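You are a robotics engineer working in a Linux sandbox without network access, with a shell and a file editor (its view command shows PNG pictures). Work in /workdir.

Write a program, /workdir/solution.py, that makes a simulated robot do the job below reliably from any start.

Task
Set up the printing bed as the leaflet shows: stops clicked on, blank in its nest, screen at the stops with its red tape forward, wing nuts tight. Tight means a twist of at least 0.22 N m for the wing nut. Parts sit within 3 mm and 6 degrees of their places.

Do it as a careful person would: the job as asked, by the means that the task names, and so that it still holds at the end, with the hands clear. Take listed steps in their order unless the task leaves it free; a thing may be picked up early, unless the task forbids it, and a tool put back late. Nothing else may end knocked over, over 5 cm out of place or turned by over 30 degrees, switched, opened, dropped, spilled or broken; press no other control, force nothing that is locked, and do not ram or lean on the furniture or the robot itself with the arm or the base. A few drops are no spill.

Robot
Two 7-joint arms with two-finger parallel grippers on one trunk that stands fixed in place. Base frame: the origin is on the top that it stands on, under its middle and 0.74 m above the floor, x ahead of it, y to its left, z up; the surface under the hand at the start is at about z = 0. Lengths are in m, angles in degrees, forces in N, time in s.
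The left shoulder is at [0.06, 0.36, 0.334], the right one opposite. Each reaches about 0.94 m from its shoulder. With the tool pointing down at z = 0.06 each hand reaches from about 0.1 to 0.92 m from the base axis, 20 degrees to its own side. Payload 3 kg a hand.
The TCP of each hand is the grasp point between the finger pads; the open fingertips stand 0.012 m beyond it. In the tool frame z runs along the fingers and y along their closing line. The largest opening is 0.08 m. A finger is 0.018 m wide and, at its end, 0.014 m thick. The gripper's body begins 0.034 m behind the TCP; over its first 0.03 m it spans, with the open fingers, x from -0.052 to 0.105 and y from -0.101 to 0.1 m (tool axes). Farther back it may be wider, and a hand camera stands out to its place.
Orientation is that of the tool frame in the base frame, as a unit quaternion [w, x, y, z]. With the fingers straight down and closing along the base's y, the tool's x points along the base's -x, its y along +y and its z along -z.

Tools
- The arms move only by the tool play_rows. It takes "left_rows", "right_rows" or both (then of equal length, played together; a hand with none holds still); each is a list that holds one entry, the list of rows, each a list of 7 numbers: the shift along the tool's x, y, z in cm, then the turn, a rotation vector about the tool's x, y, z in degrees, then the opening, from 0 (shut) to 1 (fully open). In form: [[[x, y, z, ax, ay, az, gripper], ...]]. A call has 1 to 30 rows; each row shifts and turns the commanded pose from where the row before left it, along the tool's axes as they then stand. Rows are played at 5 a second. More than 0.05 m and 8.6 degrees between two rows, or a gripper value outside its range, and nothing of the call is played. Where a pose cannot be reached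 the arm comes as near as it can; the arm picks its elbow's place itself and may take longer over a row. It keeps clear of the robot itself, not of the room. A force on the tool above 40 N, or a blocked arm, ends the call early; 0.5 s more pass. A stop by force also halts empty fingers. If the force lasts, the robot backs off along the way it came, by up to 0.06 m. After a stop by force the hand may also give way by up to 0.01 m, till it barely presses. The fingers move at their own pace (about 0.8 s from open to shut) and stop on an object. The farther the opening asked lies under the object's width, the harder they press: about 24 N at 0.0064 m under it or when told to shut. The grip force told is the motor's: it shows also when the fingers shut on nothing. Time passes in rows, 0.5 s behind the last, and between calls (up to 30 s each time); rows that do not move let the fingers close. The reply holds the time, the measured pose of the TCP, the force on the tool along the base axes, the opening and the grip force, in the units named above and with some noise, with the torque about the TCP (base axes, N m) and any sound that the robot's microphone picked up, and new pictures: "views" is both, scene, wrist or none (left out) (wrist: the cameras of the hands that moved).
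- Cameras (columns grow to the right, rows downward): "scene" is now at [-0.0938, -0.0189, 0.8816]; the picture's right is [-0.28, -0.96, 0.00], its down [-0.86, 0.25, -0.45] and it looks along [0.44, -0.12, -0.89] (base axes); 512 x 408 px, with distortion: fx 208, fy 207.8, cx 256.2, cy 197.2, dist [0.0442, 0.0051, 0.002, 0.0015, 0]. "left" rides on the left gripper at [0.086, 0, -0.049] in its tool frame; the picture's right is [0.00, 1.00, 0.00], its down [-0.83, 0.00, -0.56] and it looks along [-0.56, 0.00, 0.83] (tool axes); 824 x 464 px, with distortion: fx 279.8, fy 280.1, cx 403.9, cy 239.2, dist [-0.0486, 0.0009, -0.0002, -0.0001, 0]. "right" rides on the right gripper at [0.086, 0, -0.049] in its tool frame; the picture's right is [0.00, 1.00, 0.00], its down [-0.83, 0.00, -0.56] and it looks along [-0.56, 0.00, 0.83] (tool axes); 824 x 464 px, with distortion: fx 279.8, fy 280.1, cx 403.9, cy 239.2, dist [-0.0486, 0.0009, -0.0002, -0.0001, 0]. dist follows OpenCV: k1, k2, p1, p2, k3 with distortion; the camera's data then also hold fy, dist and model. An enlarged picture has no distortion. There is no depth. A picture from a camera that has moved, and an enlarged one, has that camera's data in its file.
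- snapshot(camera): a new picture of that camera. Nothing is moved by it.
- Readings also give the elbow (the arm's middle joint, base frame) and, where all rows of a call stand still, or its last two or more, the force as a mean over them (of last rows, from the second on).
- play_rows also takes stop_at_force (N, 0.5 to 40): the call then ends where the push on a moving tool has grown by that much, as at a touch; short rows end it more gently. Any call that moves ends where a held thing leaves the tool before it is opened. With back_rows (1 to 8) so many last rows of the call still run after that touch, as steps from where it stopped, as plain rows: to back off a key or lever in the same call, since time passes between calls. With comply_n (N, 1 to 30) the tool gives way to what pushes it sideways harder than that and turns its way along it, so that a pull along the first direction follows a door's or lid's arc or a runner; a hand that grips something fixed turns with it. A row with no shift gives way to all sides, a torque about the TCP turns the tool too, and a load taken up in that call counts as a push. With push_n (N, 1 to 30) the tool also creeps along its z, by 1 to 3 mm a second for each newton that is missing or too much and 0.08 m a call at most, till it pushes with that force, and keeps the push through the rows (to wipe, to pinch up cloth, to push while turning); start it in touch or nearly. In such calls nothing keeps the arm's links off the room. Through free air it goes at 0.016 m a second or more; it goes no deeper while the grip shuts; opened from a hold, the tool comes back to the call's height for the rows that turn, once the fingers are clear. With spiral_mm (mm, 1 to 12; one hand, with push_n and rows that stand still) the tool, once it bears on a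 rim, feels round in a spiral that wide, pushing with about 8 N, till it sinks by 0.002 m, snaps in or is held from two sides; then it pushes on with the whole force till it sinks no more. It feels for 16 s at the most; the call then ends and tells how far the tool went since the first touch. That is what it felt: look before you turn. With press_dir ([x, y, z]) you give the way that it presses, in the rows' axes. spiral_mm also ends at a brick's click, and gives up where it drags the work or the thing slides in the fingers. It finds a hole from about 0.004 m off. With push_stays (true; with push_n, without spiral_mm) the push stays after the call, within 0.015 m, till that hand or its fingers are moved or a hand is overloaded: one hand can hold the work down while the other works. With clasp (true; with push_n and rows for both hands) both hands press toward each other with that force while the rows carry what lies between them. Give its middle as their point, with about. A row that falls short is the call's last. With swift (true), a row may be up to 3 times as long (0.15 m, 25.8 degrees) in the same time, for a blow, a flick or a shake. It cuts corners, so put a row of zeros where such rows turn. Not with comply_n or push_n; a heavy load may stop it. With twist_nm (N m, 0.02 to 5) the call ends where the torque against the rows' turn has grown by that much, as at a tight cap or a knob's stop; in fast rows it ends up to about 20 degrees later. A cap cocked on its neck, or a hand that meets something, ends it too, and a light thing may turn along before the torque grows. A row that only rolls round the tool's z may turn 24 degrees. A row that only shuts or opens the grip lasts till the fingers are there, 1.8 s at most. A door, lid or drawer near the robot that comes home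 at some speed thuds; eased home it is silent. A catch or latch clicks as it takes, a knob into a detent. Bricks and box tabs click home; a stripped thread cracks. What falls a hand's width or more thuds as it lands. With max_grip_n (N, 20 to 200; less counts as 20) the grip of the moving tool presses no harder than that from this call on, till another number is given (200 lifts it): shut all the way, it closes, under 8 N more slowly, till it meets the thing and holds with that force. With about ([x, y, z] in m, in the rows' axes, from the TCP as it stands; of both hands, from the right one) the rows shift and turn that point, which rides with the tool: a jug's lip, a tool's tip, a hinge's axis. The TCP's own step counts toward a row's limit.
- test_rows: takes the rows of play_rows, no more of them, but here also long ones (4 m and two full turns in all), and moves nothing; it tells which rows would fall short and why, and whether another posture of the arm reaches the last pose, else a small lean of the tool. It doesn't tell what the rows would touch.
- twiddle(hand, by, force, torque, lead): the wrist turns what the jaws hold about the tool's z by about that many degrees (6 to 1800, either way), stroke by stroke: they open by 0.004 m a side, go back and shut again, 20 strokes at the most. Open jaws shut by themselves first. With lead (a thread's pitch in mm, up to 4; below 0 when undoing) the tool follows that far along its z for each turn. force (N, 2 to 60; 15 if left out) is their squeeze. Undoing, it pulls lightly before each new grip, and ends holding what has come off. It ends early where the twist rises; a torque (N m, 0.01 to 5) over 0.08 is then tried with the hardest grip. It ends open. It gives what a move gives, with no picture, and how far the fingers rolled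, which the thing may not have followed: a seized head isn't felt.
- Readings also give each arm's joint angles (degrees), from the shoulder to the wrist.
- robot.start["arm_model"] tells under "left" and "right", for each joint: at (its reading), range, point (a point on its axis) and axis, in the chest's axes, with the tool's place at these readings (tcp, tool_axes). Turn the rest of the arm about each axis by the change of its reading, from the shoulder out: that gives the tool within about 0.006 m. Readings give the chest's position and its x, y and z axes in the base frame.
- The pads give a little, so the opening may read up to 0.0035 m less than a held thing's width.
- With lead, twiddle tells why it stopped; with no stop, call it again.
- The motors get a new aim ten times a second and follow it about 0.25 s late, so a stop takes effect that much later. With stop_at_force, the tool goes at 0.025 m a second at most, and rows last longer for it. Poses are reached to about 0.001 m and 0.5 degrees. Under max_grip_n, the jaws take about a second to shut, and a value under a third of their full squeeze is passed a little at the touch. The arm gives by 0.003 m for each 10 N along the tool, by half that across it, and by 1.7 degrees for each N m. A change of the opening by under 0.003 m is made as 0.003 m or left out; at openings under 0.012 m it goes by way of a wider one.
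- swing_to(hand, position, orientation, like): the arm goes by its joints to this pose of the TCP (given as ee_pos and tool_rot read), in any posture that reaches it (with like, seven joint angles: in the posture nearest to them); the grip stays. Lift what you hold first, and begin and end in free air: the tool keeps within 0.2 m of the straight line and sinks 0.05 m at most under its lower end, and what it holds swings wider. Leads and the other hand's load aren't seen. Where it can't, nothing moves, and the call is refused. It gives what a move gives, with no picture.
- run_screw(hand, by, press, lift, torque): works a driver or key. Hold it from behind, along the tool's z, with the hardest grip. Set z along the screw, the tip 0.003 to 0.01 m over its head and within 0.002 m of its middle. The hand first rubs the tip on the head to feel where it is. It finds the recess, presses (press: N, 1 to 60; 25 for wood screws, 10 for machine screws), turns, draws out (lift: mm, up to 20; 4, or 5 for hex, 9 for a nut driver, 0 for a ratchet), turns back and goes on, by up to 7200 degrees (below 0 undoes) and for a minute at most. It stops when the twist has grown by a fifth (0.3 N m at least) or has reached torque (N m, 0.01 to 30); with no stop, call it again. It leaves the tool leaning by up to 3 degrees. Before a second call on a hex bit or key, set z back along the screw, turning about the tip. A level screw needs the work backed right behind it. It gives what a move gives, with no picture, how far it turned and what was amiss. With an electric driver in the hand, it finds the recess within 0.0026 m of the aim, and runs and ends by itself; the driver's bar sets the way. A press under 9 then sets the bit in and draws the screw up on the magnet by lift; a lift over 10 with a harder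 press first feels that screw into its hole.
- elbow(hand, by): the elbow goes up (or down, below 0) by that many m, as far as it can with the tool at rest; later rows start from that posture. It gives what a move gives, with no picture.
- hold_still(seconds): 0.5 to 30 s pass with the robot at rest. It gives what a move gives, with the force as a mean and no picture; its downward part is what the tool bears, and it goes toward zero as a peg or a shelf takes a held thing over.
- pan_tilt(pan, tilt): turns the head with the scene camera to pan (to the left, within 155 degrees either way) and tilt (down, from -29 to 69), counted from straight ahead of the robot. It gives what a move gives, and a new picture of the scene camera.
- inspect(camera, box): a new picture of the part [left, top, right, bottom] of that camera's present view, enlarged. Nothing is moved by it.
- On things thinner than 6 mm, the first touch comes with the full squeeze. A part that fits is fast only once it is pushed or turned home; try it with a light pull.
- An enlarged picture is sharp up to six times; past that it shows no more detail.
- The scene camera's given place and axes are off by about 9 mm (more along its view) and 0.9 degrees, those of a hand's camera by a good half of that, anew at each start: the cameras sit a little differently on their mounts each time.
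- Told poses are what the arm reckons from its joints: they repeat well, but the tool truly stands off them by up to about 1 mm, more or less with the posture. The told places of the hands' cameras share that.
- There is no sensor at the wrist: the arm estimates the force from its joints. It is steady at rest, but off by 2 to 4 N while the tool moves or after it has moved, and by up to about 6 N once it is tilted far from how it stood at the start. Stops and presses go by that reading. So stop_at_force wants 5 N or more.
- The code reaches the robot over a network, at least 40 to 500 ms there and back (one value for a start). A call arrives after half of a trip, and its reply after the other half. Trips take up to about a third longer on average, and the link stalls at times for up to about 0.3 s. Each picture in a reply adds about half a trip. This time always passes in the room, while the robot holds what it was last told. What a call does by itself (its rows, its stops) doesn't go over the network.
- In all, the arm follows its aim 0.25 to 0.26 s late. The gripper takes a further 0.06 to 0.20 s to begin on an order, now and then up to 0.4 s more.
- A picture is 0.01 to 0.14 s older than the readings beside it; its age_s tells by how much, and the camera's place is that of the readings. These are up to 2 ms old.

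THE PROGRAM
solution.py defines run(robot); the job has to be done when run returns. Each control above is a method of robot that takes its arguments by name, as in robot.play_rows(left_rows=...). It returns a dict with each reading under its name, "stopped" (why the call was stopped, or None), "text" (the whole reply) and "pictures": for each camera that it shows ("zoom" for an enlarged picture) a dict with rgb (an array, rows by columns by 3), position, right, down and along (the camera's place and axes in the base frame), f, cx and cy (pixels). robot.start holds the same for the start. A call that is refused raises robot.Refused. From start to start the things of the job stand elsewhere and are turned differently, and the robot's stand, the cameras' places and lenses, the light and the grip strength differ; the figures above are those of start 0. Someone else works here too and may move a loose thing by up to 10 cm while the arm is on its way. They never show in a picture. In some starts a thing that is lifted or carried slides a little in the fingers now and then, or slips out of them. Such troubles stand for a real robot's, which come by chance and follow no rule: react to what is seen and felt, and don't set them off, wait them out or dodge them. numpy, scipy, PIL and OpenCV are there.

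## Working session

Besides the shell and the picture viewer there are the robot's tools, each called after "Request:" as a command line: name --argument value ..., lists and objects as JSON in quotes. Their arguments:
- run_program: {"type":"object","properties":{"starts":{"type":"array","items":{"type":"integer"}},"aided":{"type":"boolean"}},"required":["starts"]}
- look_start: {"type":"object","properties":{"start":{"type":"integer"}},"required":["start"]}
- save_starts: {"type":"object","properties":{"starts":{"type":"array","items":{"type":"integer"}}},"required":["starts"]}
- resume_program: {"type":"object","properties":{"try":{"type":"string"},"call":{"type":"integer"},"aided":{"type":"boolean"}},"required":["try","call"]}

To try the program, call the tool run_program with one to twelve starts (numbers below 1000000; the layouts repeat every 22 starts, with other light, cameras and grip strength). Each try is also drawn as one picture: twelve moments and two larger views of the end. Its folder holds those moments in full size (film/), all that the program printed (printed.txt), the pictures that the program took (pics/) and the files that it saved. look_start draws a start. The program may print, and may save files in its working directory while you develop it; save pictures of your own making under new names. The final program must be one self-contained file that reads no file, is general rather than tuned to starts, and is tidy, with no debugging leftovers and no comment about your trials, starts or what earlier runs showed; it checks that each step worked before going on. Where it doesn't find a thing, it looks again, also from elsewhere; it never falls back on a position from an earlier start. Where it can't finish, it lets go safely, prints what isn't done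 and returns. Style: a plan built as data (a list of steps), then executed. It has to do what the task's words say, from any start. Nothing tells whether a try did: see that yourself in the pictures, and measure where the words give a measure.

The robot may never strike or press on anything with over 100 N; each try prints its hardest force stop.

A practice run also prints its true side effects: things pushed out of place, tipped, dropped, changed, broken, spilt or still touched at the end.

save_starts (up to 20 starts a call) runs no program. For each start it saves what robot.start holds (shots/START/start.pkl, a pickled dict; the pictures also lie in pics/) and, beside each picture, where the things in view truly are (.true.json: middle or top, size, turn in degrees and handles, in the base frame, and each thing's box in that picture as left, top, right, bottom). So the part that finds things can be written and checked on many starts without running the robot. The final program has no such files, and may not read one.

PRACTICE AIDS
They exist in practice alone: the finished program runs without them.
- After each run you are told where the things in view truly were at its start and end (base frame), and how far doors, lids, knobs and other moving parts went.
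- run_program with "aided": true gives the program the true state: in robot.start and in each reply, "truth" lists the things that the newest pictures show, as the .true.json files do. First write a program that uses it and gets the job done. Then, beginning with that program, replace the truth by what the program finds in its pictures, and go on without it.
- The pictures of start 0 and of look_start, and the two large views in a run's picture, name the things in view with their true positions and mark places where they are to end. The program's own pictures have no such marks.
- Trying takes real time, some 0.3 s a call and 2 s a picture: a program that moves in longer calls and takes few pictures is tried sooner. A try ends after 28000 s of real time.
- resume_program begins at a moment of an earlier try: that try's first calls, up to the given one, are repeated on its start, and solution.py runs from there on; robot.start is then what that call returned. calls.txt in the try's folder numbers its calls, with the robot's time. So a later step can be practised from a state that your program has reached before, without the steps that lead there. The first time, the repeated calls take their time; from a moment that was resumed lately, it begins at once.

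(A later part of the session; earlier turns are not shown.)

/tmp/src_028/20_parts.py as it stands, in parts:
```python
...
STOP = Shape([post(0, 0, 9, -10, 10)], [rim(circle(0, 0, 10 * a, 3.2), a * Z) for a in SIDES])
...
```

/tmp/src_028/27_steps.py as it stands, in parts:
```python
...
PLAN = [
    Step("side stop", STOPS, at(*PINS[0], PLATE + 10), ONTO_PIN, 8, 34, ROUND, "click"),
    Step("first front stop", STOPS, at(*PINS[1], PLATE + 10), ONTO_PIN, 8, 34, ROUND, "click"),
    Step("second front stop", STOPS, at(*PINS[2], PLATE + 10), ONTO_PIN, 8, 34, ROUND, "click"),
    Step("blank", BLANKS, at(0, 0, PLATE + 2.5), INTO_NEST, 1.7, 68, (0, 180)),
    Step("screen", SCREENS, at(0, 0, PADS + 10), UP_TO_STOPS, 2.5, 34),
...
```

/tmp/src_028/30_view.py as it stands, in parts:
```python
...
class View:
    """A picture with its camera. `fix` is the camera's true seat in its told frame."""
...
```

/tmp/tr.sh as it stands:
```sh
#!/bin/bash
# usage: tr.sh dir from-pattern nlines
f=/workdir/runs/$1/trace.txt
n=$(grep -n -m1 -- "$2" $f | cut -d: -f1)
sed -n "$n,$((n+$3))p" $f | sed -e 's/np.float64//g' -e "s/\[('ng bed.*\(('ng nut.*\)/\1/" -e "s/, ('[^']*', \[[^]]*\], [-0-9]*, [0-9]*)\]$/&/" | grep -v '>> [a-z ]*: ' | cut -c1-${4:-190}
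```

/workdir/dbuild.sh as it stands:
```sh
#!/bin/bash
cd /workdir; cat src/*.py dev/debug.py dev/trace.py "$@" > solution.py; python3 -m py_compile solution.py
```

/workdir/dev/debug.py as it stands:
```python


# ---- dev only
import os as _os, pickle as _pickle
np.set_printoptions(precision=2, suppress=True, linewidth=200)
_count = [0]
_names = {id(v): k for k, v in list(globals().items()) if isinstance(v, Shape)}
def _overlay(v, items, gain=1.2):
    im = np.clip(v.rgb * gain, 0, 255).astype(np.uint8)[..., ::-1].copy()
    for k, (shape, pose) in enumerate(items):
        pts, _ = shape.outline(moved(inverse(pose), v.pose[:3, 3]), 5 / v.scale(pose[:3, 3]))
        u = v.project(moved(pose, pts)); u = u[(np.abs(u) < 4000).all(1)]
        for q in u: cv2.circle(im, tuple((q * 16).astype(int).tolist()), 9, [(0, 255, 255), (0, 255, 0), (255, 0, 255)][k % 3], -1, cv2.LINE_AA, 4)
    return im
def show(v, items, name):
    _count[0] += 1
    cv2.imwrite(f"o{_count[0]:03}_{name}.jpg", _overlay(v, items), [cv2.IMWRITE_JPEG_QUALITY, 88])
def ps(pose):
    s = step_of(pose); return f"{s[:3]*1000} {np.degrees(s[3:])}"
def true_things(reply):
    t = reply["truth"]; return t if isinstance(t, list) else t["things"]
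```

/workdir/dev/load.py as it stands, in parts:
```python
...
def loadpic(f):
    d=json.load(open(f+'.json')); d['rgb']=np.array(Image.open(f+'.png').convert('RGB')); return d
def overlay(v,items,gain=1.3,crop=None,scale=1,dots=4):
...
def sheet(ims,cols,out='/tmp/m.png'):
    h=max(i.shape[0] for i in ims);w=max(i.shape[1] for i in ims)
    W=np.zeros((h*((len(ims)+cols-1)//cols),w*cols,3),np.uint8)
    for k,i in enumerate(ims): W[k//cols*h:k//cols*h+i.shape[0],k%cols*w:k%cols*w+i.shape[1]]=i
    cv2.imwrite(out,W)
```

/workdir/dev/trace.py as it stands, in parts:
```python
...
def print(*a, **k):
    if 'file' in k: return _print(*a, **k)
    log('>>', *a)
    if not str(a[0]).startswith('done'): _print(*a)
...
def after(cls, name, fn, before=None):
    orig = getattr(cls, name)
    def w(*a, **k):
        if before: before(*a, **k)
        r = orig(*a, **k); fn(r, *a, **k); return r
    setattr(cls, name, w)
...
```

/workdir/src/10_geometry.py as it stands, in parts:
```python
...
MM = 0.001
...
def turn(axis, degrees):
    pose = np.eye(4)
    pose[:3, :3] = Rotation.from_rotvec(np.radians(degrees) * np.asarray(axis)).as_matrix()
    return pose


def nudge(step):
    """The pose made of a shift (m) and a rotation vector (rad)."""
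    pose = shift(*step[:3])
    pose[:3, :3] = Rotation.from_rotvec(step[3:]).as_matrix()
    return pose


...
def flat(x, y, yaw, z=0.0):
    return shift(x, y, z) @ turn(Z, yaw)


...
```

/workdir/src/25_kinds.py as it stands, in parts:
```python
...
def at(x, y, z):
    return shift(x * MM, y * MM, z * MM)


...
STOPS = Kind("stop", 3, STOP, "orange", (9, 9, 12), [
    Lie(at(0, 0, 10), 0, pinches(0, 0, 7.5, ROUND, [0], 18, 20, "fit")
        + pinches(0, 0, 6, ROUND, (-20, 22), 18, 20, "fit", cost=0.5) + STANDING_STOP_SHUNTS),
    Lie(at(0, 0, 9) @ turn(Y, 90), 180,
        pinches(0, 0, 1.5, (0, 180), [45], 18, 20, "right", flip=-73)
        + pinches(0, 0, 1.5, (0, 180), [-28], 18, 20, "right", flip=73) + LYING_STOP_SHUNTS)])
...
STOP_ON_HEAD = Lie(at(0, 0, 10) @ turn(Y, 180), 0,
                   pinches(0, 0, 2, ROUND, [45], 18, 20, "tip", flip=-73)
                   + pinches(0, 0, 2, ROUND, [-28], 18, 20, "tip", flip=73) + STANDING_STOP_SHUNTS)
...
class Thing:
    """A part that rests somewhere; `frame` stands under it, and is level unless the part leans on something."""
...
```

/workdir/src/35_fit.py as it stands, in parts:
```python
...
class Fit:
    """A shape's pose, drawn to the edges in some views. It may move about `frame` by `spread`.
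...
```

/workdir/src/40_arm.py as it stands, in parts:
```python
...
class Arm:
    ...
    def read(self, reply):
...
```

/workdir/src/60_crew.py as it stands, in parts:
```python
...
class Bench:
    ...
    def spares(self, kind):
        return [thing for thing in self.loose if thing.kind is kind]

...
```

```bash
cd /workdir; cat > dev/x_turn.py <<'E'

# ---- dev only: exercise turning a stop over
del PLAN[1:]
def _mark(r, b):
    stops = b.spares(STOPS)
    for t in stops: b.loose.remove(t); b.loose.append(Thing(STOPS, STOP_ON_HEAD, t.frame, t.quality))
after(Bench, 'survey', _mark)
E
./dbuild.sh dev/x_turn.py
```

```text
(no output)
```

Request:
run_program --starts '[0,5,10]' --aided true

```text
start 0: the program ran to its end; ended at 492 s after 357 calls; force stops 1, the hardest at 40 N; side effects: none; picture: runs/032_start0/film.png
truly, at the start (base frame, m): printing bed middle [0.355, -0.13, 0.037], turned -90.0 degrees; sign blank middle [0.248, 0.138, 0.015], turned -63.0 degrees; printing screen middle [0.423, -0.454, 0.01], turned -95.0 degrees; clamp strap middle [0.163, -0.073, 0.005], turned -144.0 degrees; clamp strap middle [0.477, 0.141, 0.005], turned -77.0 degrees; register stop middle [0.221, 0.015, 0.01], turned -12.0 degrees; register stop middle [0.355, 0.099, 0.01], turned 99.0 degrees; register stop middle [0.482, 0.203, 0.01], turned -82.0 degrees; wing nut middle [0.202, -0.206, 0.008], turned -52.0 degrees; wing nut middle [0.298, -0.373, 0.008], turned 17.0 degrees; printing leaflet middle [0.655, -0.19, 0.133], turned -88.0 degrees; reflective tape roll middle [0.62, -0.55, 0.013], turned 180.0 degrees; reflective tape roll middle [0.7, -0.48, 0.013], turned 180.0 degrees; reflective tape roll middle [0.61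, -0.67, 0.013], turned 180.0 degrees; reflective tape roll middle [0.72, -0.6, 0.013], turned 180.0 degrees
truly, at the end (base frame, m): printing bed middle [0.355, -0.13, 0.037], turned -90.0 degrees; sign blank middle [0.248, 0.138, 0.015], turned -63.0 degrees; printing screen middle [0.423, -0.454, 0.01], turned -95.0 degrees; clamp strap middle [0.163, -0.073, 0.005], turned -144.0 degrees; clamp strap middle [0.477, 0.141, 0.005], turned -77.0 degrees; register stop middle [0.353, 0.086, 0.008], turned 118.0 degrees; register stop middle [0.32, 0.179, 0.008], turned -153.0 degrees; register stop middle [0.343, -0.025, 0.031], turned 69.0 degrees; wing nut middle [0.202, -0.206, 0.008], turned -52.0 degrees; wing nut middle [0.298, -0.373, 0.008], turned 17.0 degrees
side stop: the stop is not where it was
side stop: the stop is not where it was
side stop: the stop sits on its pin but does not click, so it is to be turned over
side stop: the right hand was held up
side stop: the stop lies otherwise than it seemed
END real 841

start 5: the program ran to its end; ended at 797 s after 574 calls; force stops 0; side effects: none; picture: runs/032_start5/film.png
truly, at the start (base frame, m): printing bed middle [0.325, 0.493, 0.037], turned 166.0 degrees; sign blank middle [0.303, 0.774, 0.015], turned -101.0 degrees; printing screen middle [0.444, 0.101, 0.01], turned -106.0 degrees; clamp strap middle [0.42, 0.775, 0.005], turned 80.0 degrees; clamp strap middle [0.52, 0.742, 0.005], turned 53.0 degrees; register stop middle [0.439, 0.663, 0.01], turned -50.0 degrees; register stop middle [0.418, 0.706, 0.01], turned -108.0 degrees; register stop middle [0.339, 0.868, 0.01], turned 111.0 degrees; wing nut middle [0.28, 0.323, 0.008], turned 92.0 degrees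; wing nut middle [0.316, 0.212, 0.008], turned 132.0 degrees; reflective tape roll middle [0.62, 0.05, 0.013], turned 180.0 degrees; reflective tape roll middle [0.7, 0.12, 0.013], turned 180.0 degrees; reflective tape roll middle [0.61, -0.07, 0.013], turned 180.0 degrees; printing leaflet middle [0.679, 0.47, 0.133], turned -90.0 degrees; reflective tape roll middle [0.72, 0.0, 0.013], turned 180.0 degrees; reflective tape roll middle [0.71, -0.12, 0.013], turned 180.0 degrees
truly, at the end (base frame, m): printing bed middle [0.325, 0.493, 0.037], turned 166.0 degrees; sign blank middle [0.303, 0.774, 0.015], turned -101.0 degrees; printing screen middle [0.444, 0.101, 0.01], turned -106.0 degrees; clamp strap middle [0.42, 0.775, 0.005], turned 80.0 degrees; clamp strap middle [0.52, 0.742, 0.005], turned 53.0 degrees; register stop middle [0.43, 0.48, 0.031], turned -54.0 degrees; register stop middle [0.29, -0.013, 0.008], turned 1.0 degrees; register stop middle [0.209, 0.769, 0.008], turned -150.0 degrees; wing nut middle [0.28, 0.323, 0.008], turned 92.0 degrees; wing nut middle [0.316, 0.212, 0.008], turned 132.0 degrees
side stop: the left hand has lost its hold
side stop: the stop lies otherwise than it seemed
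side stop: the stop sits on its pin but does not click, so it is to be turned over
side stop: the stop is not where it was
side stop: the stop sits on its pin but does not click, so it is to be turned over
side stop: the stop sits on its pin but does not click, so it is to be turned over
END real 1324

start 10: the program ran to its end; ended at 504 s after 310 calls; force stops 0; side effects: none; picture: runs/032_start10/film.png
truly, at the start (base frame, m): printing bed middle [0.382, -0.036, 0.037], turned -171.0 degrees; sign blank middle [0.258, 0.249, 0.015], turned -86.0 degrees; printing screen middle [0.441, -0.338, 0.01], turned -20.0 degrees; clamp strap middle [0.124, 0.213, 0.005], turned -53.0 degrees; clamp strap middle [0.502, 0.236, 0.005], turned -162.0 degrees; register stop middle [0.407, 0.166, 0.01], turned 27.0 degrees; register stop middle [0.446, 0.259, 0.01], turned 71.0 degrees; register stop middle [0.438, 0.355, 0.01], turned 87.0 degrees; wing nut middle [0.098, -0.22, 0.008], turned 18.0 degrees; wing nut middle [0.24, -0.265, 0.008], turned 62.0 degrees; printing leaflet middle [0.68, -0.032, 0.133], turned -90.0 degrees; reflective tape roll middle [0.7, -0.38, 0.013], turned 180.0 degrees; reflective tape roll middle [0.62, -0.45, 0.013], turned 180.0 degrees; reflective tape roll middle [0.72, -0.5, 0.013], turned 180.0 degrees
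truly, at the end (base frame, m): printing bed middle [0.382, -0.036, 0.037], turned -171.0 degrees; sign blank middle [0.258, 0.249, 0.015], turned -86.0 degrees; printing screen middle [0.441, -0.338, 0.01], turned -20.0 degrees; clamp strap middle [0.124, 0.213, 0.005], turned -53.0 degrees; clamp strap middle [0.502, 0.236, 0.005], turned -162.0 degrees; register stop middle [0.407, 0.166, 0.01], turned 27.0 degrees; register stop middle [0.442, -0.541, 0.01], turned 128.0 degrees; register stop middle [0.484, -0.007, 0.031], turned -107.0 degrees; wing nut middle [0.098, -0.22, 0.008], turned 18.0 degrees; wing nut middle [0.24, -0.265, 0.008], turned 62.0 degrees
side stop: the stop sits on its pin but does not click, so it is to be turned over
side stop: the stop lies otherwise than it seemed
END real 823
```

```bash
cd /workdir; grep -v -E "swing|route|  bed q|>> " runs/032_start5/trace.txt | sed -e 's/np.float64//g' -e "s/\[('ng bed[^)]*), (' blank[^)]*), ('screen[^)]*), (' strap[^)]*), (' strap[^)]*),//" | cut -c1-215 | sed -n '14,140p' | grep -v -E "ways|held|recognise"
```

```text
[  78.6 #48]
    survey
    blank/0(303.3,774.7,12.0 y78.8) q0.95
    strap/0(520.5,743.2,0.0 y53.1) q0.92
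    strap/0(420.0,776.6,0.0 y79.8) q0.75
    stop/0(418.6,707.3,0.0 y-0.0) q0.85
    stop/0(439.7,664.2,0.0 y-0.0) q0.89
    stop/0(339.0,869.2,0.0 y-0.0) q0.88
    wing nut/1(317.1,214.3,0.0 y42.0) q0.56
    wing nut/1(281.4,325.0,0.0 y2.2) q0.57
    screen/0(443.5,104.0,0.0 y-106.4) q0.59
[  78.6 #48] TAKE left stop/2(339.0,869.2,0.0 y-0.0) q0.88 tip tool (339.0,867.7,16.8 y-90.0 p28)
[  90.0 #53]   located stop/2(338.7,869.4,0.0 y-0.0) q0.91 [('r stop', [439, 663, 10], -50, 0), ('r stop', [418, 706, 10], -108, 0), ('r stop', [339, 868, 10], 111, 0)]
[  92.2 #55]   located stop/2(338.9,870.4,0.0 y-0.0) q0.79 [('r stop', [439, 663, 10], -50, 0), ('r stop', [418, 706, 10], -108, 0), ('r stop', [339, 868, 10], 111, 0)]
[  96.7 #58]   shut 16.2 (339.2,869.0,16.8 y-89.6 p27) F [-0.7  1.1  1.7]
[  98.6 #60] PUT DOWN
[ 102.7 #61]    heard: thud
[ 102.7 #61] TROUBLE the left hand has lost its hold  ('r stop', [439, 663, 10], -50, 0), ('r stop', [418, 706, 10], -108, 0), ('r stop', [381, 745, 11], -137, 104), ('ng nut', [280, 323, 8], 92, 90), ('ng nut', [31
[ 105.9 #65] RETRIEVED False stop/2(418.6,707.3,0.0 y-0.0) q0.85 stop/2(439.7,664.2,0.0 y-0.0) q0.89 stop/1(372.2,723.4,0.0 y142.5) q0.85 [('r stop', [439, 663, 10], -50, 0), ('r stop', [418, 706, 10], -108, 0), ('r
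[ 105.9 #65] TAKE left stop/2(418.6,707.3,0.0 y-0.0) q0.85 tip tool (417.8,706.1,16.8 y-120.0 p28)
[ 111.5 #69]   located stop/2(418.1,706.8,0.0 y-0.0) q0.90 [('r stop', [439, 663, 10], -50, 0), ('r stop', [418, 706, 10], -108, 0), ('r stop', [372, 722, 8], 52, 90)]
[ 113.7 #71]   located stop/2(418.8,707.9,0.0 y-0.0) q0.78 [('r stop', [439, 663, 10], -50, 0), ('r stop', [418, 706, 10], -108, 0), ('r stop', [372, 722, 8], 52, 90)]
[ 118.5 #74]   shut 17.2 (418.9,706.9,16.5 y-119.8 p28) F [-0.5  0.2  1.1]
[ 120.3 #76] PUT DOWN
[ 142.4 #91]  put stop/3(290.0,-17.4,0.0 y90.1) q0.00 [('r stop', [439, 663, 10], -50, 0), ('r stop', [290, -13, 8], 1, 90), ('r stop', [372, 722, 8], 52, 90)]
[ 142.4 #91] TAKE left stop/2(439.7,664.2,0.0 y-0.0) q0.89 tip tool (438.2,664.2,16.8 y180.0 p28)
[ 153.5 #97]   located stop/2(439.2,663.4,0.0 y-0.0) q0.83 [('r stop', [439, 663, 10], -50, 0), ('r stop', [290, -13, 8], 1, 90), ('r stop', [372, 722, 8], 52, 90)]
[ 155.7 #99]   located stop/2(440.2,663.5,0.0 y-0.0) q0.88 [('r stop', [439, 663, 10], -50, 0), ('r stop', [290, -13, 8], 1, 90), ('r stop', [372, 722, 8], 52, 90)]
[ 160.4 #102]   shut 17.2 (438.3,663.2,17.1 y-179.7 p28) F [-1.5  2.   1.6]
[ 162.1 #104] PUT DOWN
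[ 185.4 #119]  put stop/3(480.0,288.0,0.0 y-90.1) q0.00 [('r stop', [474, 288, 8], -179, 90), ('r stop', [290, -13, 8], 1, 90), ('r stop', [372, 722, 8], 52, 90)]
[ 185.4 #119] TAKE left stop/1(372.2,723.4,0.0 y142.5) q0.85 right tool (371.1,724.2,16.3 y142.5 p28)
[ 195.7 #125]   located stop/1(372.1,722.3,0.0 y142.7) q0.81 [('r stop', [474, 288, 8], -179, 90), ('r stop', [290, -13, 8], 1, 90), ('r stop', [372, 722, 8], 52, 90)]
[ 198.0 #127]   located stop/1(374.0,721.2,0.0 y142.5) q0.50 [('r stop', [474, 288, 8], -179, 90), ('r stop', [290, -13, 8], 1, 90), ('r stop', [372, 722, 8], 52, 90)]
[ 202.8 #130]   shut 16.2 (373.0,722.6,16.2 y142.4 p28) F [-2.4  0.9  0.5]
[ 204.5 #132] PUT DOWN
[ 237.6 #149]  put stop/0(208.5,-32.1,0.0 y-59.6) q0.00 [('r stop', [474, 288, 8], -179, 90), ('r stop', [290, -13, 8], 1, 90), ('r stop', [212, -41, 10], 151, 180)]
[ 237.6 #149] TAKE left stop/0(208.5,-32.1,0.0 y-59.6) q0.00 fit tool (208.5,-30.3,20.5 y-89.6 p-22)
[ 242.3 #153] TROUBLE the stop lies otherwise than it seemed  ('r stop', [474, 288, 8], -179, 90), ('r stop', [290, -13, 8], 1, 90), ('r stop', [212, -41, 10], 151, 180), ('ng nut', [280, 323, 8], 92, 90), ('ng nut'
[ 242.3 #153] TAKE left stop/0(212.1,-40.1,0.0 y-59.6) q0.90 fit tool (212.1,-38.2,20.5 y-89.6 p-22)
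[ 247.6 #157]   located stop/0(212.0,-40.2,0.0 y-59.6) q0.93 [('r stop', [474, 288, 8], -179, 90), ('r stop', [290, -13, 8], 1, 90), ('r stop', [212, -41, 10], 151, 180)]
[ 249.7 #159]   located stop/0(211.8,-39.6,0.0 y-59.6) q0.92 [('r stop', [474, 288, 8], -179, 90), ('r stop', [290, -13, 8], 1, 90), ('r stop', [212, -41, 10], 151, 180)]
[ 254.1 #162]   shut 16.5 (212.1,-37.5,20.2 y-89.6 p-22) F [-1.3  1.3  1.4]
[ 256.0 #164] PLACE side stop
[ 273.2 #181]   lower True [ 0.07 -0.34  0.33] [-0.14  0.28 -0.07] F [0.  1.1 1.4] [-12  19  -5 142   2  41  -3]
[ 278.1 #185]   shut 0.0 (426.8,478.6,66.7 y15.7 p-22) F [-1.4  0.5  0.2]
[ 293.3 #199]   shut 0.0 (426.3,479.3,67.5 y15.7 p-22) F [-0.8  0.2  0.6]
[ 305.4 #212]   confirm q0.90 [0.3  0.09 0.06] [ 0.2  -0.23 -0.  ] [('r stop', [474, 288, 8], -179, 90), ('r stop', [290, -13, 8], 1, 90), ('r stop', [430, 479, 31], -98, 180)]
[ 305.4 #212] TROUBLE the stop sits on its pin but does not click, so it is to be turned over  ('r stop', [474, 288, 8], -179, 90), ('r stop', [290, -13, 8], 1, 90), ('r stop', [430, 479, 31], -98, 180), ('ng nut', 
[ 305.4 #212] TAKE left stop/2(429.4,479.6,21.0 y166.0) q0.00 tip tool (428.0,479.2,37.8 y-164.0 p28)
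[ 316.5 #217]   located stop/2(429.8,480.3,21.0 y166.0) q0.93 [('r stop', [474, 288, 8], -179, 90), ('r stop', [290, -13, 8], 1, 90), ('r stop', [430, 479, 31], -98, 180)]
[ 318.7 #219]   located stop/2(431.6,480.7,21.0 y166.0) q0.71 [('r stop', [474, 288, 8], -179, 90), ('r stop', [290, -13, 8], 1, 90), ('r stop', [430, 479, 31], -98, 180)]
[ 323.3 #222]   shut 16.2 (431.1,479.7,38.1 y-164.1 p28) F [-0.6  0.   0.9]
[ 337.9 #238] PUT DOWN
[ 358.3 #252]  put stop/3(342.6,695.0,0.0 y179.9) q0.00 [('r stop', [474, 288, 8], -179, 90), ('r stop', [290, -13, 8], 1, 90), ('r stop', [342, 695, 8], 91, 90)]
[ 358.3 #252] TAKE left stop/3(342.6,695.0,0.0 y179.9) q0.00 right tool (344.1,695.0,16.3 y-0.1 p28)
[ 364.0 #256]   located stop/3(341.1,695.9,0.0 y-179.2) q0.80 [('r stop', [474, 288, 8], -179, 90), ('r stop', [290, -13, 8], 1, 90), ('r stop', [342, 695, 8], 91, 90)]
[ 375.6 #261] TROUBLE the stop is not where it was  ('r stop', [474, 288, 8], -179, 90), ('r stop', [290, -13, 8], 1, 90), ('r stop', [342, 695, 8], 91, 90), ('ng nut', [280, 323, 8], 92, 90), ('ng nut', [316, 212, 
[ 375.6 #261] TAKE left stop/1(341.3,695.8,0.0 y0.8) q0.81 right tool (339.9,695.8,16.3 y-179.2 p28)
[ 385.1 #266]   located stop/1(342.6,695.7,0.0 y0.8) q0.80 [('r stop', [474, 288, 8], -179, 90), ('r stop', [290, -13, 8], 1, 90), ('r stop', [342, 695, 8], 91, 90)]
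[ 387.2 #268]   located stop/1(344.4,696.1,0.0 y0.6) q0.50 [('r stop', [474, 288, 8], -179, 90), ('r stop', [290, -13, 8], 1, 90), ('r stop', [342, 695, 8], 91, 90)]
[ 392.0 #271]   shut 16.2 (342.8,696.2,15.7 y-179.5 p28) F [-0.2  1.   1.5]
[ 394.0 #273] PUT DOWN
[ 424.4 #287]  put stop/0(208.5,767.6,0.0 y-60.0) q0.00 [('r stop', [474, 288, 8], -179, 90), ('r stop', [290, -13, 8], 1, 90), ('r stop', [207, 770, 10], 8, 180)]
[ 424.4 #287] TAKE left stop/0(208.5,767.6,0.0 y-60.0) q0.00 fit tool (208.5,765.7,20.5 y90.0 p-22)
[ 429.0 #291]   located stop/0(207.3,770.4,0.0 y-60.0) q0.88 [('r stop', [474, 288, 8], -179, 90), ('r stop', [290, -13, 8], 1, 90), ('r stop', [207, 770, 10], 8, 180)]
[ 431.1 #293]   located stop/0(207.5,770.2,0.0 y-60.0) q0.91 [('r stop', [474, 288, 8], -179, 90), ('r stop', [290, -13, 8], 1, 90), ('r stop', [207, 770, 10], 8, 180)]
[ 435.9 #296]   shut 17.2 (207.3,768.3,20.2 y90.1 p-22) F [-0.7  0.3  0.9]
```

```bash
cd /workdir; ls runs/032_start5/*.jpg | xargs -n1 basename | tr '\n' ' '; grep -E "recognise|TROUBLE|located" runs/032_start5/trace.txt | cut -c1-90 | sed -n '/ 364.0/,/ 387.2/p'; grep -E "recognise|TROUBLE|located|put " runs/032_start0/trace.txt | cut -c1-170 | sed -e "s/\[('ng bed.*//" | tail -50
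```

```text
o001_rec95.jpg o002_rec92.jpg o003_rec75.jpg o004_rec85.jpg o005_rec89.jpg o006_rec88.jpg o007_rec56.jpg o008_rec57.jpg o009_rec59.jpg o010_rec91.jpg o011_pick.jpg o012_trouble.jpg o013_rec85.jpg o014_rec90.jpg o015_pick.jpg o016_rec83.jpg o017_pick.jpg o018_rec81.jpg o019_pick.jpg o020_held.jpg o021_rec15.jpg o022_rec90.jpg o023_trouble.jpg o024_rec93.jpg o025_pick.jpg o026_held.jpg o027_placed.jpg o028_trouble.jpg o029_rec93.jpg o030_pick.jpg o031_held.jpg o032_rec80.jpg o033_rec39.jpg o034_rec39.jpg o035_rec81.jpg o036_trouble.jpg o037_rec80.jpg o038_pick.jpg o039_rec88.jpg o040_pick.jpg o041_held.jpg o042_placed.jpg o043_trouble.jpg o044_rec94.jpg o045_pick.jpg o046_held.jpg o047_rec97.jpg o048_pick.jpg o049_rec93.jpg o050_pick.jpg o051_held.jpg o052_held.jpg o053_placed.jpg o054_trouble.jpg o055_rec94.jpg o056_pick.jpg o057_held.jpg o058_rec97.jpg o059_pick.jpg o060_rec92.jpg o061_pick.jpg o062_held.jpg [ 364.0 #256]   recognise stop/1(341.1,695.9,-0.0 y-179.2) q0.80
[ 364.0 #256]   located stop/3(341.1,695.9,0.0 y-179.2) q0.80 [('r stop', [474, 288, 8], -
[ 366.3 #258]   recognise stop/1(338.7,695.4,-0.0 y-178.3) q0.39
[ 366.3 #258]   recognise stop/1(338.7,695.4,-0.0 y1.7) q0.39
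[ 375.6 #261]   recognise stop/1(341.3,695.8,0.0 y0.8) q0.81
[ 375.6 #261] TROUBLE the stop is not where it was [('ng bed', [325, 493, 37], 166, 0), ('
[ 385.1 #266]   recognise stop/1(342.6,695.7,-0.0 y0.8) q0.80
[ 385.1 #266]   located stop/1(342.6,695.7,0.0 y0.8) q0.80 [('r stop', [474, 288, 8], -179
[ 387.2 #268]   located stop/1(344.4,696.1,0.0 y0.6) q0.50 [('r stop', [474, 288, 8], -179
[  74.7 #45]   recognise stop/0(482.0,203.2,0.0 y-0.0) q0.91
[  74.7 #46]   recognise stop/0(220.8,16.2,0.0 y-0.0) q0.81
[  74.7 #47]   recognise stop/0(354.7,100.0,0.0 y-0.0) q0.88
[  74.7 #48]   recognise wing nut/1(202.4,-204.0,0.0 y-143.3) q0.60
[  74.7 #49]   recognise wing nut/1(297.8,-371.4,0.0 y-71.9) q0.62
[  85.3 #54]   recognise screen/0(424.8,-453.1,0.0 y-95.0) q0.77
[ 101.3 #62]   recognise stop/0(482.5,203.1,-0.0 y-0.0) q0.85
[ 101.3 #62]   located stop/2(482.5,203.1,0.0 y-0.0) q0.85 [('r stop', [221, 15, 10], -12, 0), ('r stop', [355, 99, 10], 99, 0), ('r stop', [482, 203, 10], -82, 0)]
[ 103.4 #64]   located stop/2(482.2,203.4,0.0 y-0.0) q0.77 [('r stop', [221, 15, 10], -12, 0), ('r stop', [355, 99, 10], 99, 0), ('r stop', [482, 203, 10], -82, 0)]
[ 134.0 #87]  put stop/3(358.6,-641.6,0.0 y59.8) q0.00 [('r stop', [221, 15, 10], -12, 0), ('r stop', [355, 99, 10], 99, 0), ('r stop', [351, -639, 8], 151, 90)]
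[ 145.4 #92]   recognise stop/0(354.5,99.7,-0.0 y-0.0) q0.88
[ 145.4 #92]   located stop/2(354.5,99.7,0.0 y-0.0) q0.88 [('r stop', [221, 15, 10], -12, 0), ('r stop', [355, 99, 10], 99, 0), ('r stop', [351, -639, 8], 151, 90)]
[ 147.4 #94]   located stop/2(354.5,99.7,0.0 y-0.0) q0.90 [('r stop', [221, 15, 10], -12, 0), ('r stop', [355, 99, 10], 99, 0), ('r stop', [351, -639, 8], 151, 90)]
[ 173.3 #114]  put stop/3(320.0,183.3,0.0 y-90.3) q0.00 [('r stop', [221, 15, 10], -12, 0), ('r stop', [330, 183, 8], 0, 90), ('r stop', [351, -639, 8], 151, 90)]
[ 181.1 #118]   recognise stop/1(324.5,185.8,-0.0 y-61.6) q0.11
[ 181.1 #118]   recognise stop/0(312.2,179.3,-0.0 y-90.3) q0.17
[ 181.1 #120]   recognise stop/1(330.3,183.2,0.0 y90.0) q0.86
[ 181.1 #120] TROUBLE the stop is not where it was 
[ 188.0 #124]   recognise stop/1(330.4,183.3,-0.0 y90.0) q0.87
[ 188.0 #124]   located stop/1(330.4,183.3,0.0 y90.0) q0.87 [('r stop', [221, 15, 10], -12, 0), ('r stop', [330, 183, 8], 0, 90), ('r stop', [351, -639, 8], 151, 90)]
[ 190.0 #126]   located stop/1(330.3,182.9,0.0 y90.0) q0.83 [('r stop', [221, 15, 10], -12, 0), ('r stop', [330, 183, 8], 0, 90), ('r stop', [351, -639, 8], 151, 90)]
[ 222.3 #146]  put stop/0(348.4,108.2,0.0 y60.9) q0.00 [('r stop', [221, 15, 10], -12, 0), ('r stop', [356, 120, 10], -98, 180), ('r stop', [351, -639, 8], 151, 90)]
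[ 229.6 #150]   recognise stop/1(351.8,107.8,0.0 y158.8) q0.12
[ 229.6 #150]   recognise stop/1(354.0,113.5,0.0 y157.1) q0.25
[ 229.6 #152]   recognise stop/0(356.1,120.7,0.0 y-0.0) q0.91
[ 229.6 #152] TROUBLE the stop is not where it was 
[ 237.1 #156]   recognise stop/0(356.1,120.5,0.0 y-0.0) q0.93
[ 237.1 #156]   located stop/0(356.1,120.5,0.0 y-0.0) q0.93 [('r stop', [221, 15, 10], -12, 0), ('r stop', [356, 120, 10], -98, 180), ('r stop', [351, -639, 8], 151, 90)]
[ 239.1 #158]   located stop/0(355.9,120.6,0.0 y-0.0) q0.88 [('r stop', [221, 15, 10], -12, 0), ('r stop', [356, 120, 10], -98, 180), ('r stop', [351, -639, 8], 151, 90)]
[ 293.5 #213] TROUBLE the stop sits on its pin but does not click, so it is to be turned over 
[ 303.9 #218]   recognise stop/0(343.5,-24.9,21.0 y-89.8) q0.98
[ 303.9 #218]   located stop/2(343.5,-24.9,21.0 y-89.8) q0.97 [('r stop', [221, 15, 10], -12, 0), ('r stop', [343, -25, 31], -157, 180), ('r stop', [351, -639, 8], 151, 9
[ 305.8 #220]   located stop/2(343.2,-24.9,21.0 y-89.8) q0.89 [('r stop', [221, 15, 10], -12, 0), ('r stop', [343, -25, 31], -157, 180), ('r stop', [351, -639, 8], 151, 9
[ 340.5 #252]  put stop/3(321.4,178.1,0.0 y120.3) q0.00 [('r stop', [221, 15, 10], -12, 0), ('r stop', [320, 179, 8], -153, 90), ('r stop', [351, -639, 8], 151, 90)]
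[ 348.7 #256]   recognise stop/0(221.0,14.6,-0.0 y-0.0) q0.83
[ 348.7 #256]   located stop/2(220.9,14.6,0.0 y-0.0) q0.82 [('r stop', [221, 15, 10], -12, 0), ('r stop', [320, 179, 8], -153, 90), ('r stop', [351, -639, 8], 151, 90)]
[ 351.0 #258]   located stop/2(220.9,14.5,0.0 y-0.0) q0.79 [('r stop', [221, 15, 10], -12, 0), ('r stop', [320, 179, 8], -153, 90), ('r stop', [351, -639, 8], 151, 90)]
[ 378.7 #278]  put stop/3(352.3,91.6,0.0 y-149.9) q0.00 [('r stop', [353, 86, 8], 118, 90), ('r stop', [320, 179, 8], -153, 90), ('r stop', [351, -639, 8], 151, 90)]
[ 387.0 #284] TROUBLE the right hand was held up 
[ 396.9 #289]   recognise stop/1(353.0,-639.1,-0.0 y61.2) q0.44
[ 396.9 #289]   recognise stop/1(351.7,-638.4,-0.0 y61.1) q0.95
[ 396.9 #289] TROUBLE the stop lies otherwise than it seemed 
[ 404.8 #293]   recognise stop/1(351.5,-639.0,-0.0 y61.2) q0.88
[ 404.8 #293]   located stop/1(351.5,-639.0,-0.0 y61.2) q0.88 [('r stop', [353, 86, 8], 118, 90), ('r stop', [320, 179, 8], -153, 90), ('r stop', [351, -639, 8], 151, 90)
[ 406.8 #295]   located stop/1(351.3,-639.7,-0.0 y60.9) q0.71 [('r stop', [353, 86, 8], 118, 90), ('r stop', [320, 179, 8], -153, 90), ('r stop', [351, -639, 8], 151, 90)
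[ 441.6 #315]  put stop/0(428.5,-637.1,0.0 y-61.0) q0.00 [('r stop', [353, 86, 8], 118, 90), ('r stop', [320, 179, 8], -153, 90), ('r stop', [432, -643, 10], 7, 0)]
[ 448.9 #319]   recognise stop/1(430.1,-635.7,0.0 y8.5) q0.22
[ 448.9 #319]   recognise stop/0(432.2,-643.3,0.0 y-61.0) q0.89
[ 448.9 #319]   located stop/0(432.2,-643.3,0.0 y-61.0) q0.89 [('r stop', [353, 86, 8], 118, 90), ('r stop', [320, 179, 8], -153, 90), ('r stop', [432, -643, 10], 7, 0)]
[ 451.4 #321]   located stop/0(431.9,-643.5,0.0 y-61.0) q0.87 [('r stop', [353, 86, 8], 118, 90), ('r stop', [320, 179, 8], -153, 90), ('r stop', [432, -643, 10], 7, 0)]
```

```bash
cd /workdir; /tmp/tr.sh 032_start0 " 378.7" 9 260; grep camera runs/032_start5/trace.txt;  ls runs/032_start5/pics/*.png | xargs -n1 basename | tr '\n' ' ' | cut -c1-1500
```

```text
[ 378.7 #278]  put stop/3(352.3,91.6,0.0 y-149.9) q0.00 [('r stop', [353, 86, 8], 118, 90), ('r stop', [320, 179, 8], -153, 90), ('r stop', [351, -639, 8], 151, 90)]
[ 378.7 #278]  ways stop/3(358.6,-641.6,0.0 y59.8) q0.00 38 {'rright': (6.6), 'rshunt': (27.9)}
[ 378.7 #278]  ways stop/3(321.4,178.1,0.0 y120.3) q0.00 38 {'rright': (6.6), 'rshunt': (27.1), 'lshunt': (29.9)}
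[ 378.7 #278]  ways stop/3(352.3,91.6,0.0 y-149.9) q0.00 38 {'rright': (9.6), 'rshunt': (27.2), 'lright': (8.0), 'lshunt': (28.5)}
[ 378.7 #278] TAKE right stop/3(321.4,178.1,0.0 y120.3) q0.00 right tool (320.3,179.9,16.3 y120.3 p-45)
[ 378.7 #279] REFUSED swing_to it found no way there; nothing moved
[ 378.7 #279]  swing right False (307.1,202.5,156.3 y120.3 p-45) [46 41  6 83 12 98 19] off plan 61.0
[ 383.0 #280]  swing right True (340.1,134.0,146.5 y76.1 p-43) [ 49  45  20  81 -19  99  -3] off plan 0.0
[ 383.0 #281] REFUSED swing_to it found no way there; nothing moved
[ 383.0 #281]  swing right False (307.1,202.5,156.3 y120.3 p-45) [ 49  45  20  81 -19  99  -3] off plan 30.0
[  39.2 #20] camera left True [-0.32 -4.44 -7.09] [-0.37  0.33  0.45] (328.0,505.4,0.0 y166.0)
[  53.2 #27] camera right False [0. 0. 0.] [0. 0. 0.] (328.0,505.4,0.0 y166.0)
000_left.png 000_right.png 000_scene.png 004_left.png 008_left.png 011_left.png 017_left.png 021_left.png 026_left.png 035_right.png 043_left.png 044_zoom.png 045_zoom.png 046_zoom.png 047_zoom.png 048_zoom.png 049_zoom.png 050_zoom.png 051_zoom.png 055_left.png 056_zoom.png 060_left.png 066_zoom.png 069_zoom.png 075_zoom.png 080_left.png 081_zoom.png 086_zoom.png 088_zoom.png 094_zoom.png 100_left.png 102_zoom.png 119_zoom.png 121_zoom.png 127_zoom.png 132_left.png 134_zoom.png 151_zoom.png 153_zoom.png 159_zoom.png 166_left.png 168_zoom.png 182_zoom.png 187_zoom.png 189_zoom.png 194_zoom.png 199_zoom.png 200_left.png 202_zoom.png 203_left.png 245_zoom.png 246_left.png 251_zoom.png 253_zoom.png 274_zoom.png 278_left.png 280_zoom.png 293_zoom.png 295_zoom.png 298_left.png 299_zoom.png 304_zoom.png 306_zoom.png 311_zoom.png 316_left.png 318_zoom.png 330_zoom.png 332_zoom.png 338_zoom.png 342_zoom.png 343_left.png 345_zoom.png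 346_left.png 389_zoom.png 390_left.png 395_zoom.png 397_zoom.png 416_zoom.png 420_left.png 422_zoom.png 435_zoom.png 437_zoom.png 442_zoom.png 447_left.png 449_zoom.png 462_zoom.png 464_zoom.png 469_zoom.png 474_zoom.png 475_left.png 477_zoom.png 478_left.png 480_zoom.png 481_left.png 516_zoom.png 517_left.png 522_zoom.png 524_zoom.png 544_zoom.png 548_left.png 550_zoom.png 565_zoom.png 567_zoom.png 572_zoom.png 576_left.png 578_zoom.png 591_zoom.png 593_zoom.png 598_zoom.png 602_zoom.png 603_left.png 605_zoom.png 606_left.png 
```

```bash
cd /workdir; /tmp/tr.sh 032_start0 " 383.0" 9 330 | tail -7; /tmp/tr.sh 032_start5 " 39.2" 14 200; cat > /tmp/t.py <<'E'
exec(open('/workdir/dev/load.py').read())
fix=nudge(np.r_[np.array([-0.32,-4.44,-7.09])*MM,np.radians([-0.37,0.33,0.45])])
ims=[]
for f,xy,yaw in (('295',(.3415,.6955),-179.2),('306',(.3415,.6955),0),('134',(.372,.7222),142.5)):
  for z in (9,8.3):
    v=View(loadpic(f'/workdir/runs/032_start5/pics/{f}_zoom'),fix)
    pose=flat(*xy,yaw)@at(0,0,z)@turn(Y,90)
    for sz in (0,0.0005,0.001):
        fit=Fit([v],STOP,pose,np.array([.02,.02,sz,0,0,.5]),(8,5,3,2,1.2,.7)); print(f,z,sz,round(fit.quality,2),fit.pose[:3,3]*1000)
  ims.append(overlay(v,[(STOP,fit.pose)]))
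sheet(ims,2)
E
python3 /tmp/t.py
```

```text
[ 383.0 #281]  swing right False (307.1,202.5,156.3 y120.3 p-45) [ 49  45  20  81 -19  99  -3] off plan 30.0
[ 384.4 #282]  swing right True (325.0,162.8,146.9 y98.6 p-43) [ 52  46  25  81 -33 100 -15] off plan 1.0
[ 384.4 #283] REFUSED swing_to it found no way there; nothing moved
[ 384.4 #283]  swing right False (307.1,202.5,156.3 y120.3 p-45) [ 52  46  25  81 -33 100 -15] off plan 16.0
[ 387.0 #284]    right hand out of reach, approached as far as the arm can: row 3 (row 3: the arm would meet the other arm; short by 0.007 m and 4.0 degrees)
[ 387.0 #284] TROUBLE the right hand was held up ('ng nut', [298, -373, 8], 17, 90)]
[ 387.0 #284]  ways stop/3(358.6,-641.6,0.0 y59.8) q0.00 38 {'rright': (6.7), 'rshunt': (27.8)}
[  39.2 #20]  calibrate 5 0.73 [328.03 505.35   0.03] [  0.2    0.16 165.95]
[  39.2 #20] camera left True [-0.32 -4.44 -7.09] [-0.37  0.33  0.45] (328.0,505.4,0.0 y166.0)
[  43.0 #21]  swing left True (520.0,685.0,465.7 y-78.5 p-42) [-10 -15 -15 128 -71  51 -47] off plan 2.0
[  45.6 #22]  swing left True (380.0,359.8,600.0 y-0.0 p-20) [ -2 -23   2 100   0 123  -1] off plan 1.0
[  45.6 #22]  route via [  5  13 -18  75 -14 120   9]
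[  48.5 #23]  swing right True (550.0,-510.9,507.9 y-22.0 p-22) [  5  13 -18  76 -14 120   9] off plan 0.0
[  50.2 #24]  swing right True (665.6,-1.1,334.5 y29.5 p-9) [ 34  39   4  60 -20  93  10] off plan 1.0
[  52.0 #25]  swing right True (301.6,428.2,171.1 y70.0 p8) [ 62  65  26  45 -26  66  11] off plan 2.0
[  53.2 #27] camera right False [0. 0. 0.] [0. 0. 0.] (328.0,505.4,0.0 y166.0)
[  53.2 #27]  route via [  6  13 -19  76 -13 120   9]
[  55.6 #28]  swing right True (666.0,-2.8,337.1 y29.1 p-9) [ 33  39   4  61 -19  92  10] off plan 0.0
[  58.0 #29]  swing right True (548.9,-511.4,508.7 y-22.3 p-22) [  4  13 -16  75 -14 120  10] off plan 2.0
[  60.1 #30]  swing right True (380.0,-360.2,600.0 y-0.0 p-20) [ -2 -23   2 100   0 123  -1] off plan 0.0
[  62.4 #31]  swing left True (350.0,785.4,380.0 y20.0 p-22) [-42   5  -9 104 -10  91 -30] off plan 9.0
[  63.6 #34]   recognise blank/0(303.3,774.7,12.0 y78.8) q0.95
295 9 0 0.39 [338.656 695.4     9.   ]
295 9 0.0005 0.81 [340.995 695.21    7.673]
295 9 0.001 0.81 [341.129 695.209   7.605]
295 8.3 0 0.6 [339.843 695.294   8.3  ]
295 8.3 0.0005 0.81 [341.085 695.21    7.626]
295 8.3 0.001 0.81 [341.152 695.209   7.594]
306 9 0 0.5 [344.374 696.093   9.   ]
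306 9 0.0005 0.77 [342.461 695.888   8.127]
306 9 0.001 0.77 [342.344 695.882   8.07 ]
306 8.3 0 0.74 [342.812 695.909   8.3  ]
306 8.3 0.0005 0.77 [342.341 695.882   8.07 ]
306 8.3 0.001 0.77 [342.311 695.88    8.055]
134 9 0 0.0 [372.  722.2   9. ]
134 9 0.0005 0.0 [372.  722.2   9. ]
134 9 0.001 0.0 [372.  722.2   9. ]
134 8.3 0 0.0 [372.  722.2   8.3]
134 8.3 0.0005 0.0 [372.  722.2   8.3]
134 8.3 0.001 0.0 [372.  722.2   8.3]
```

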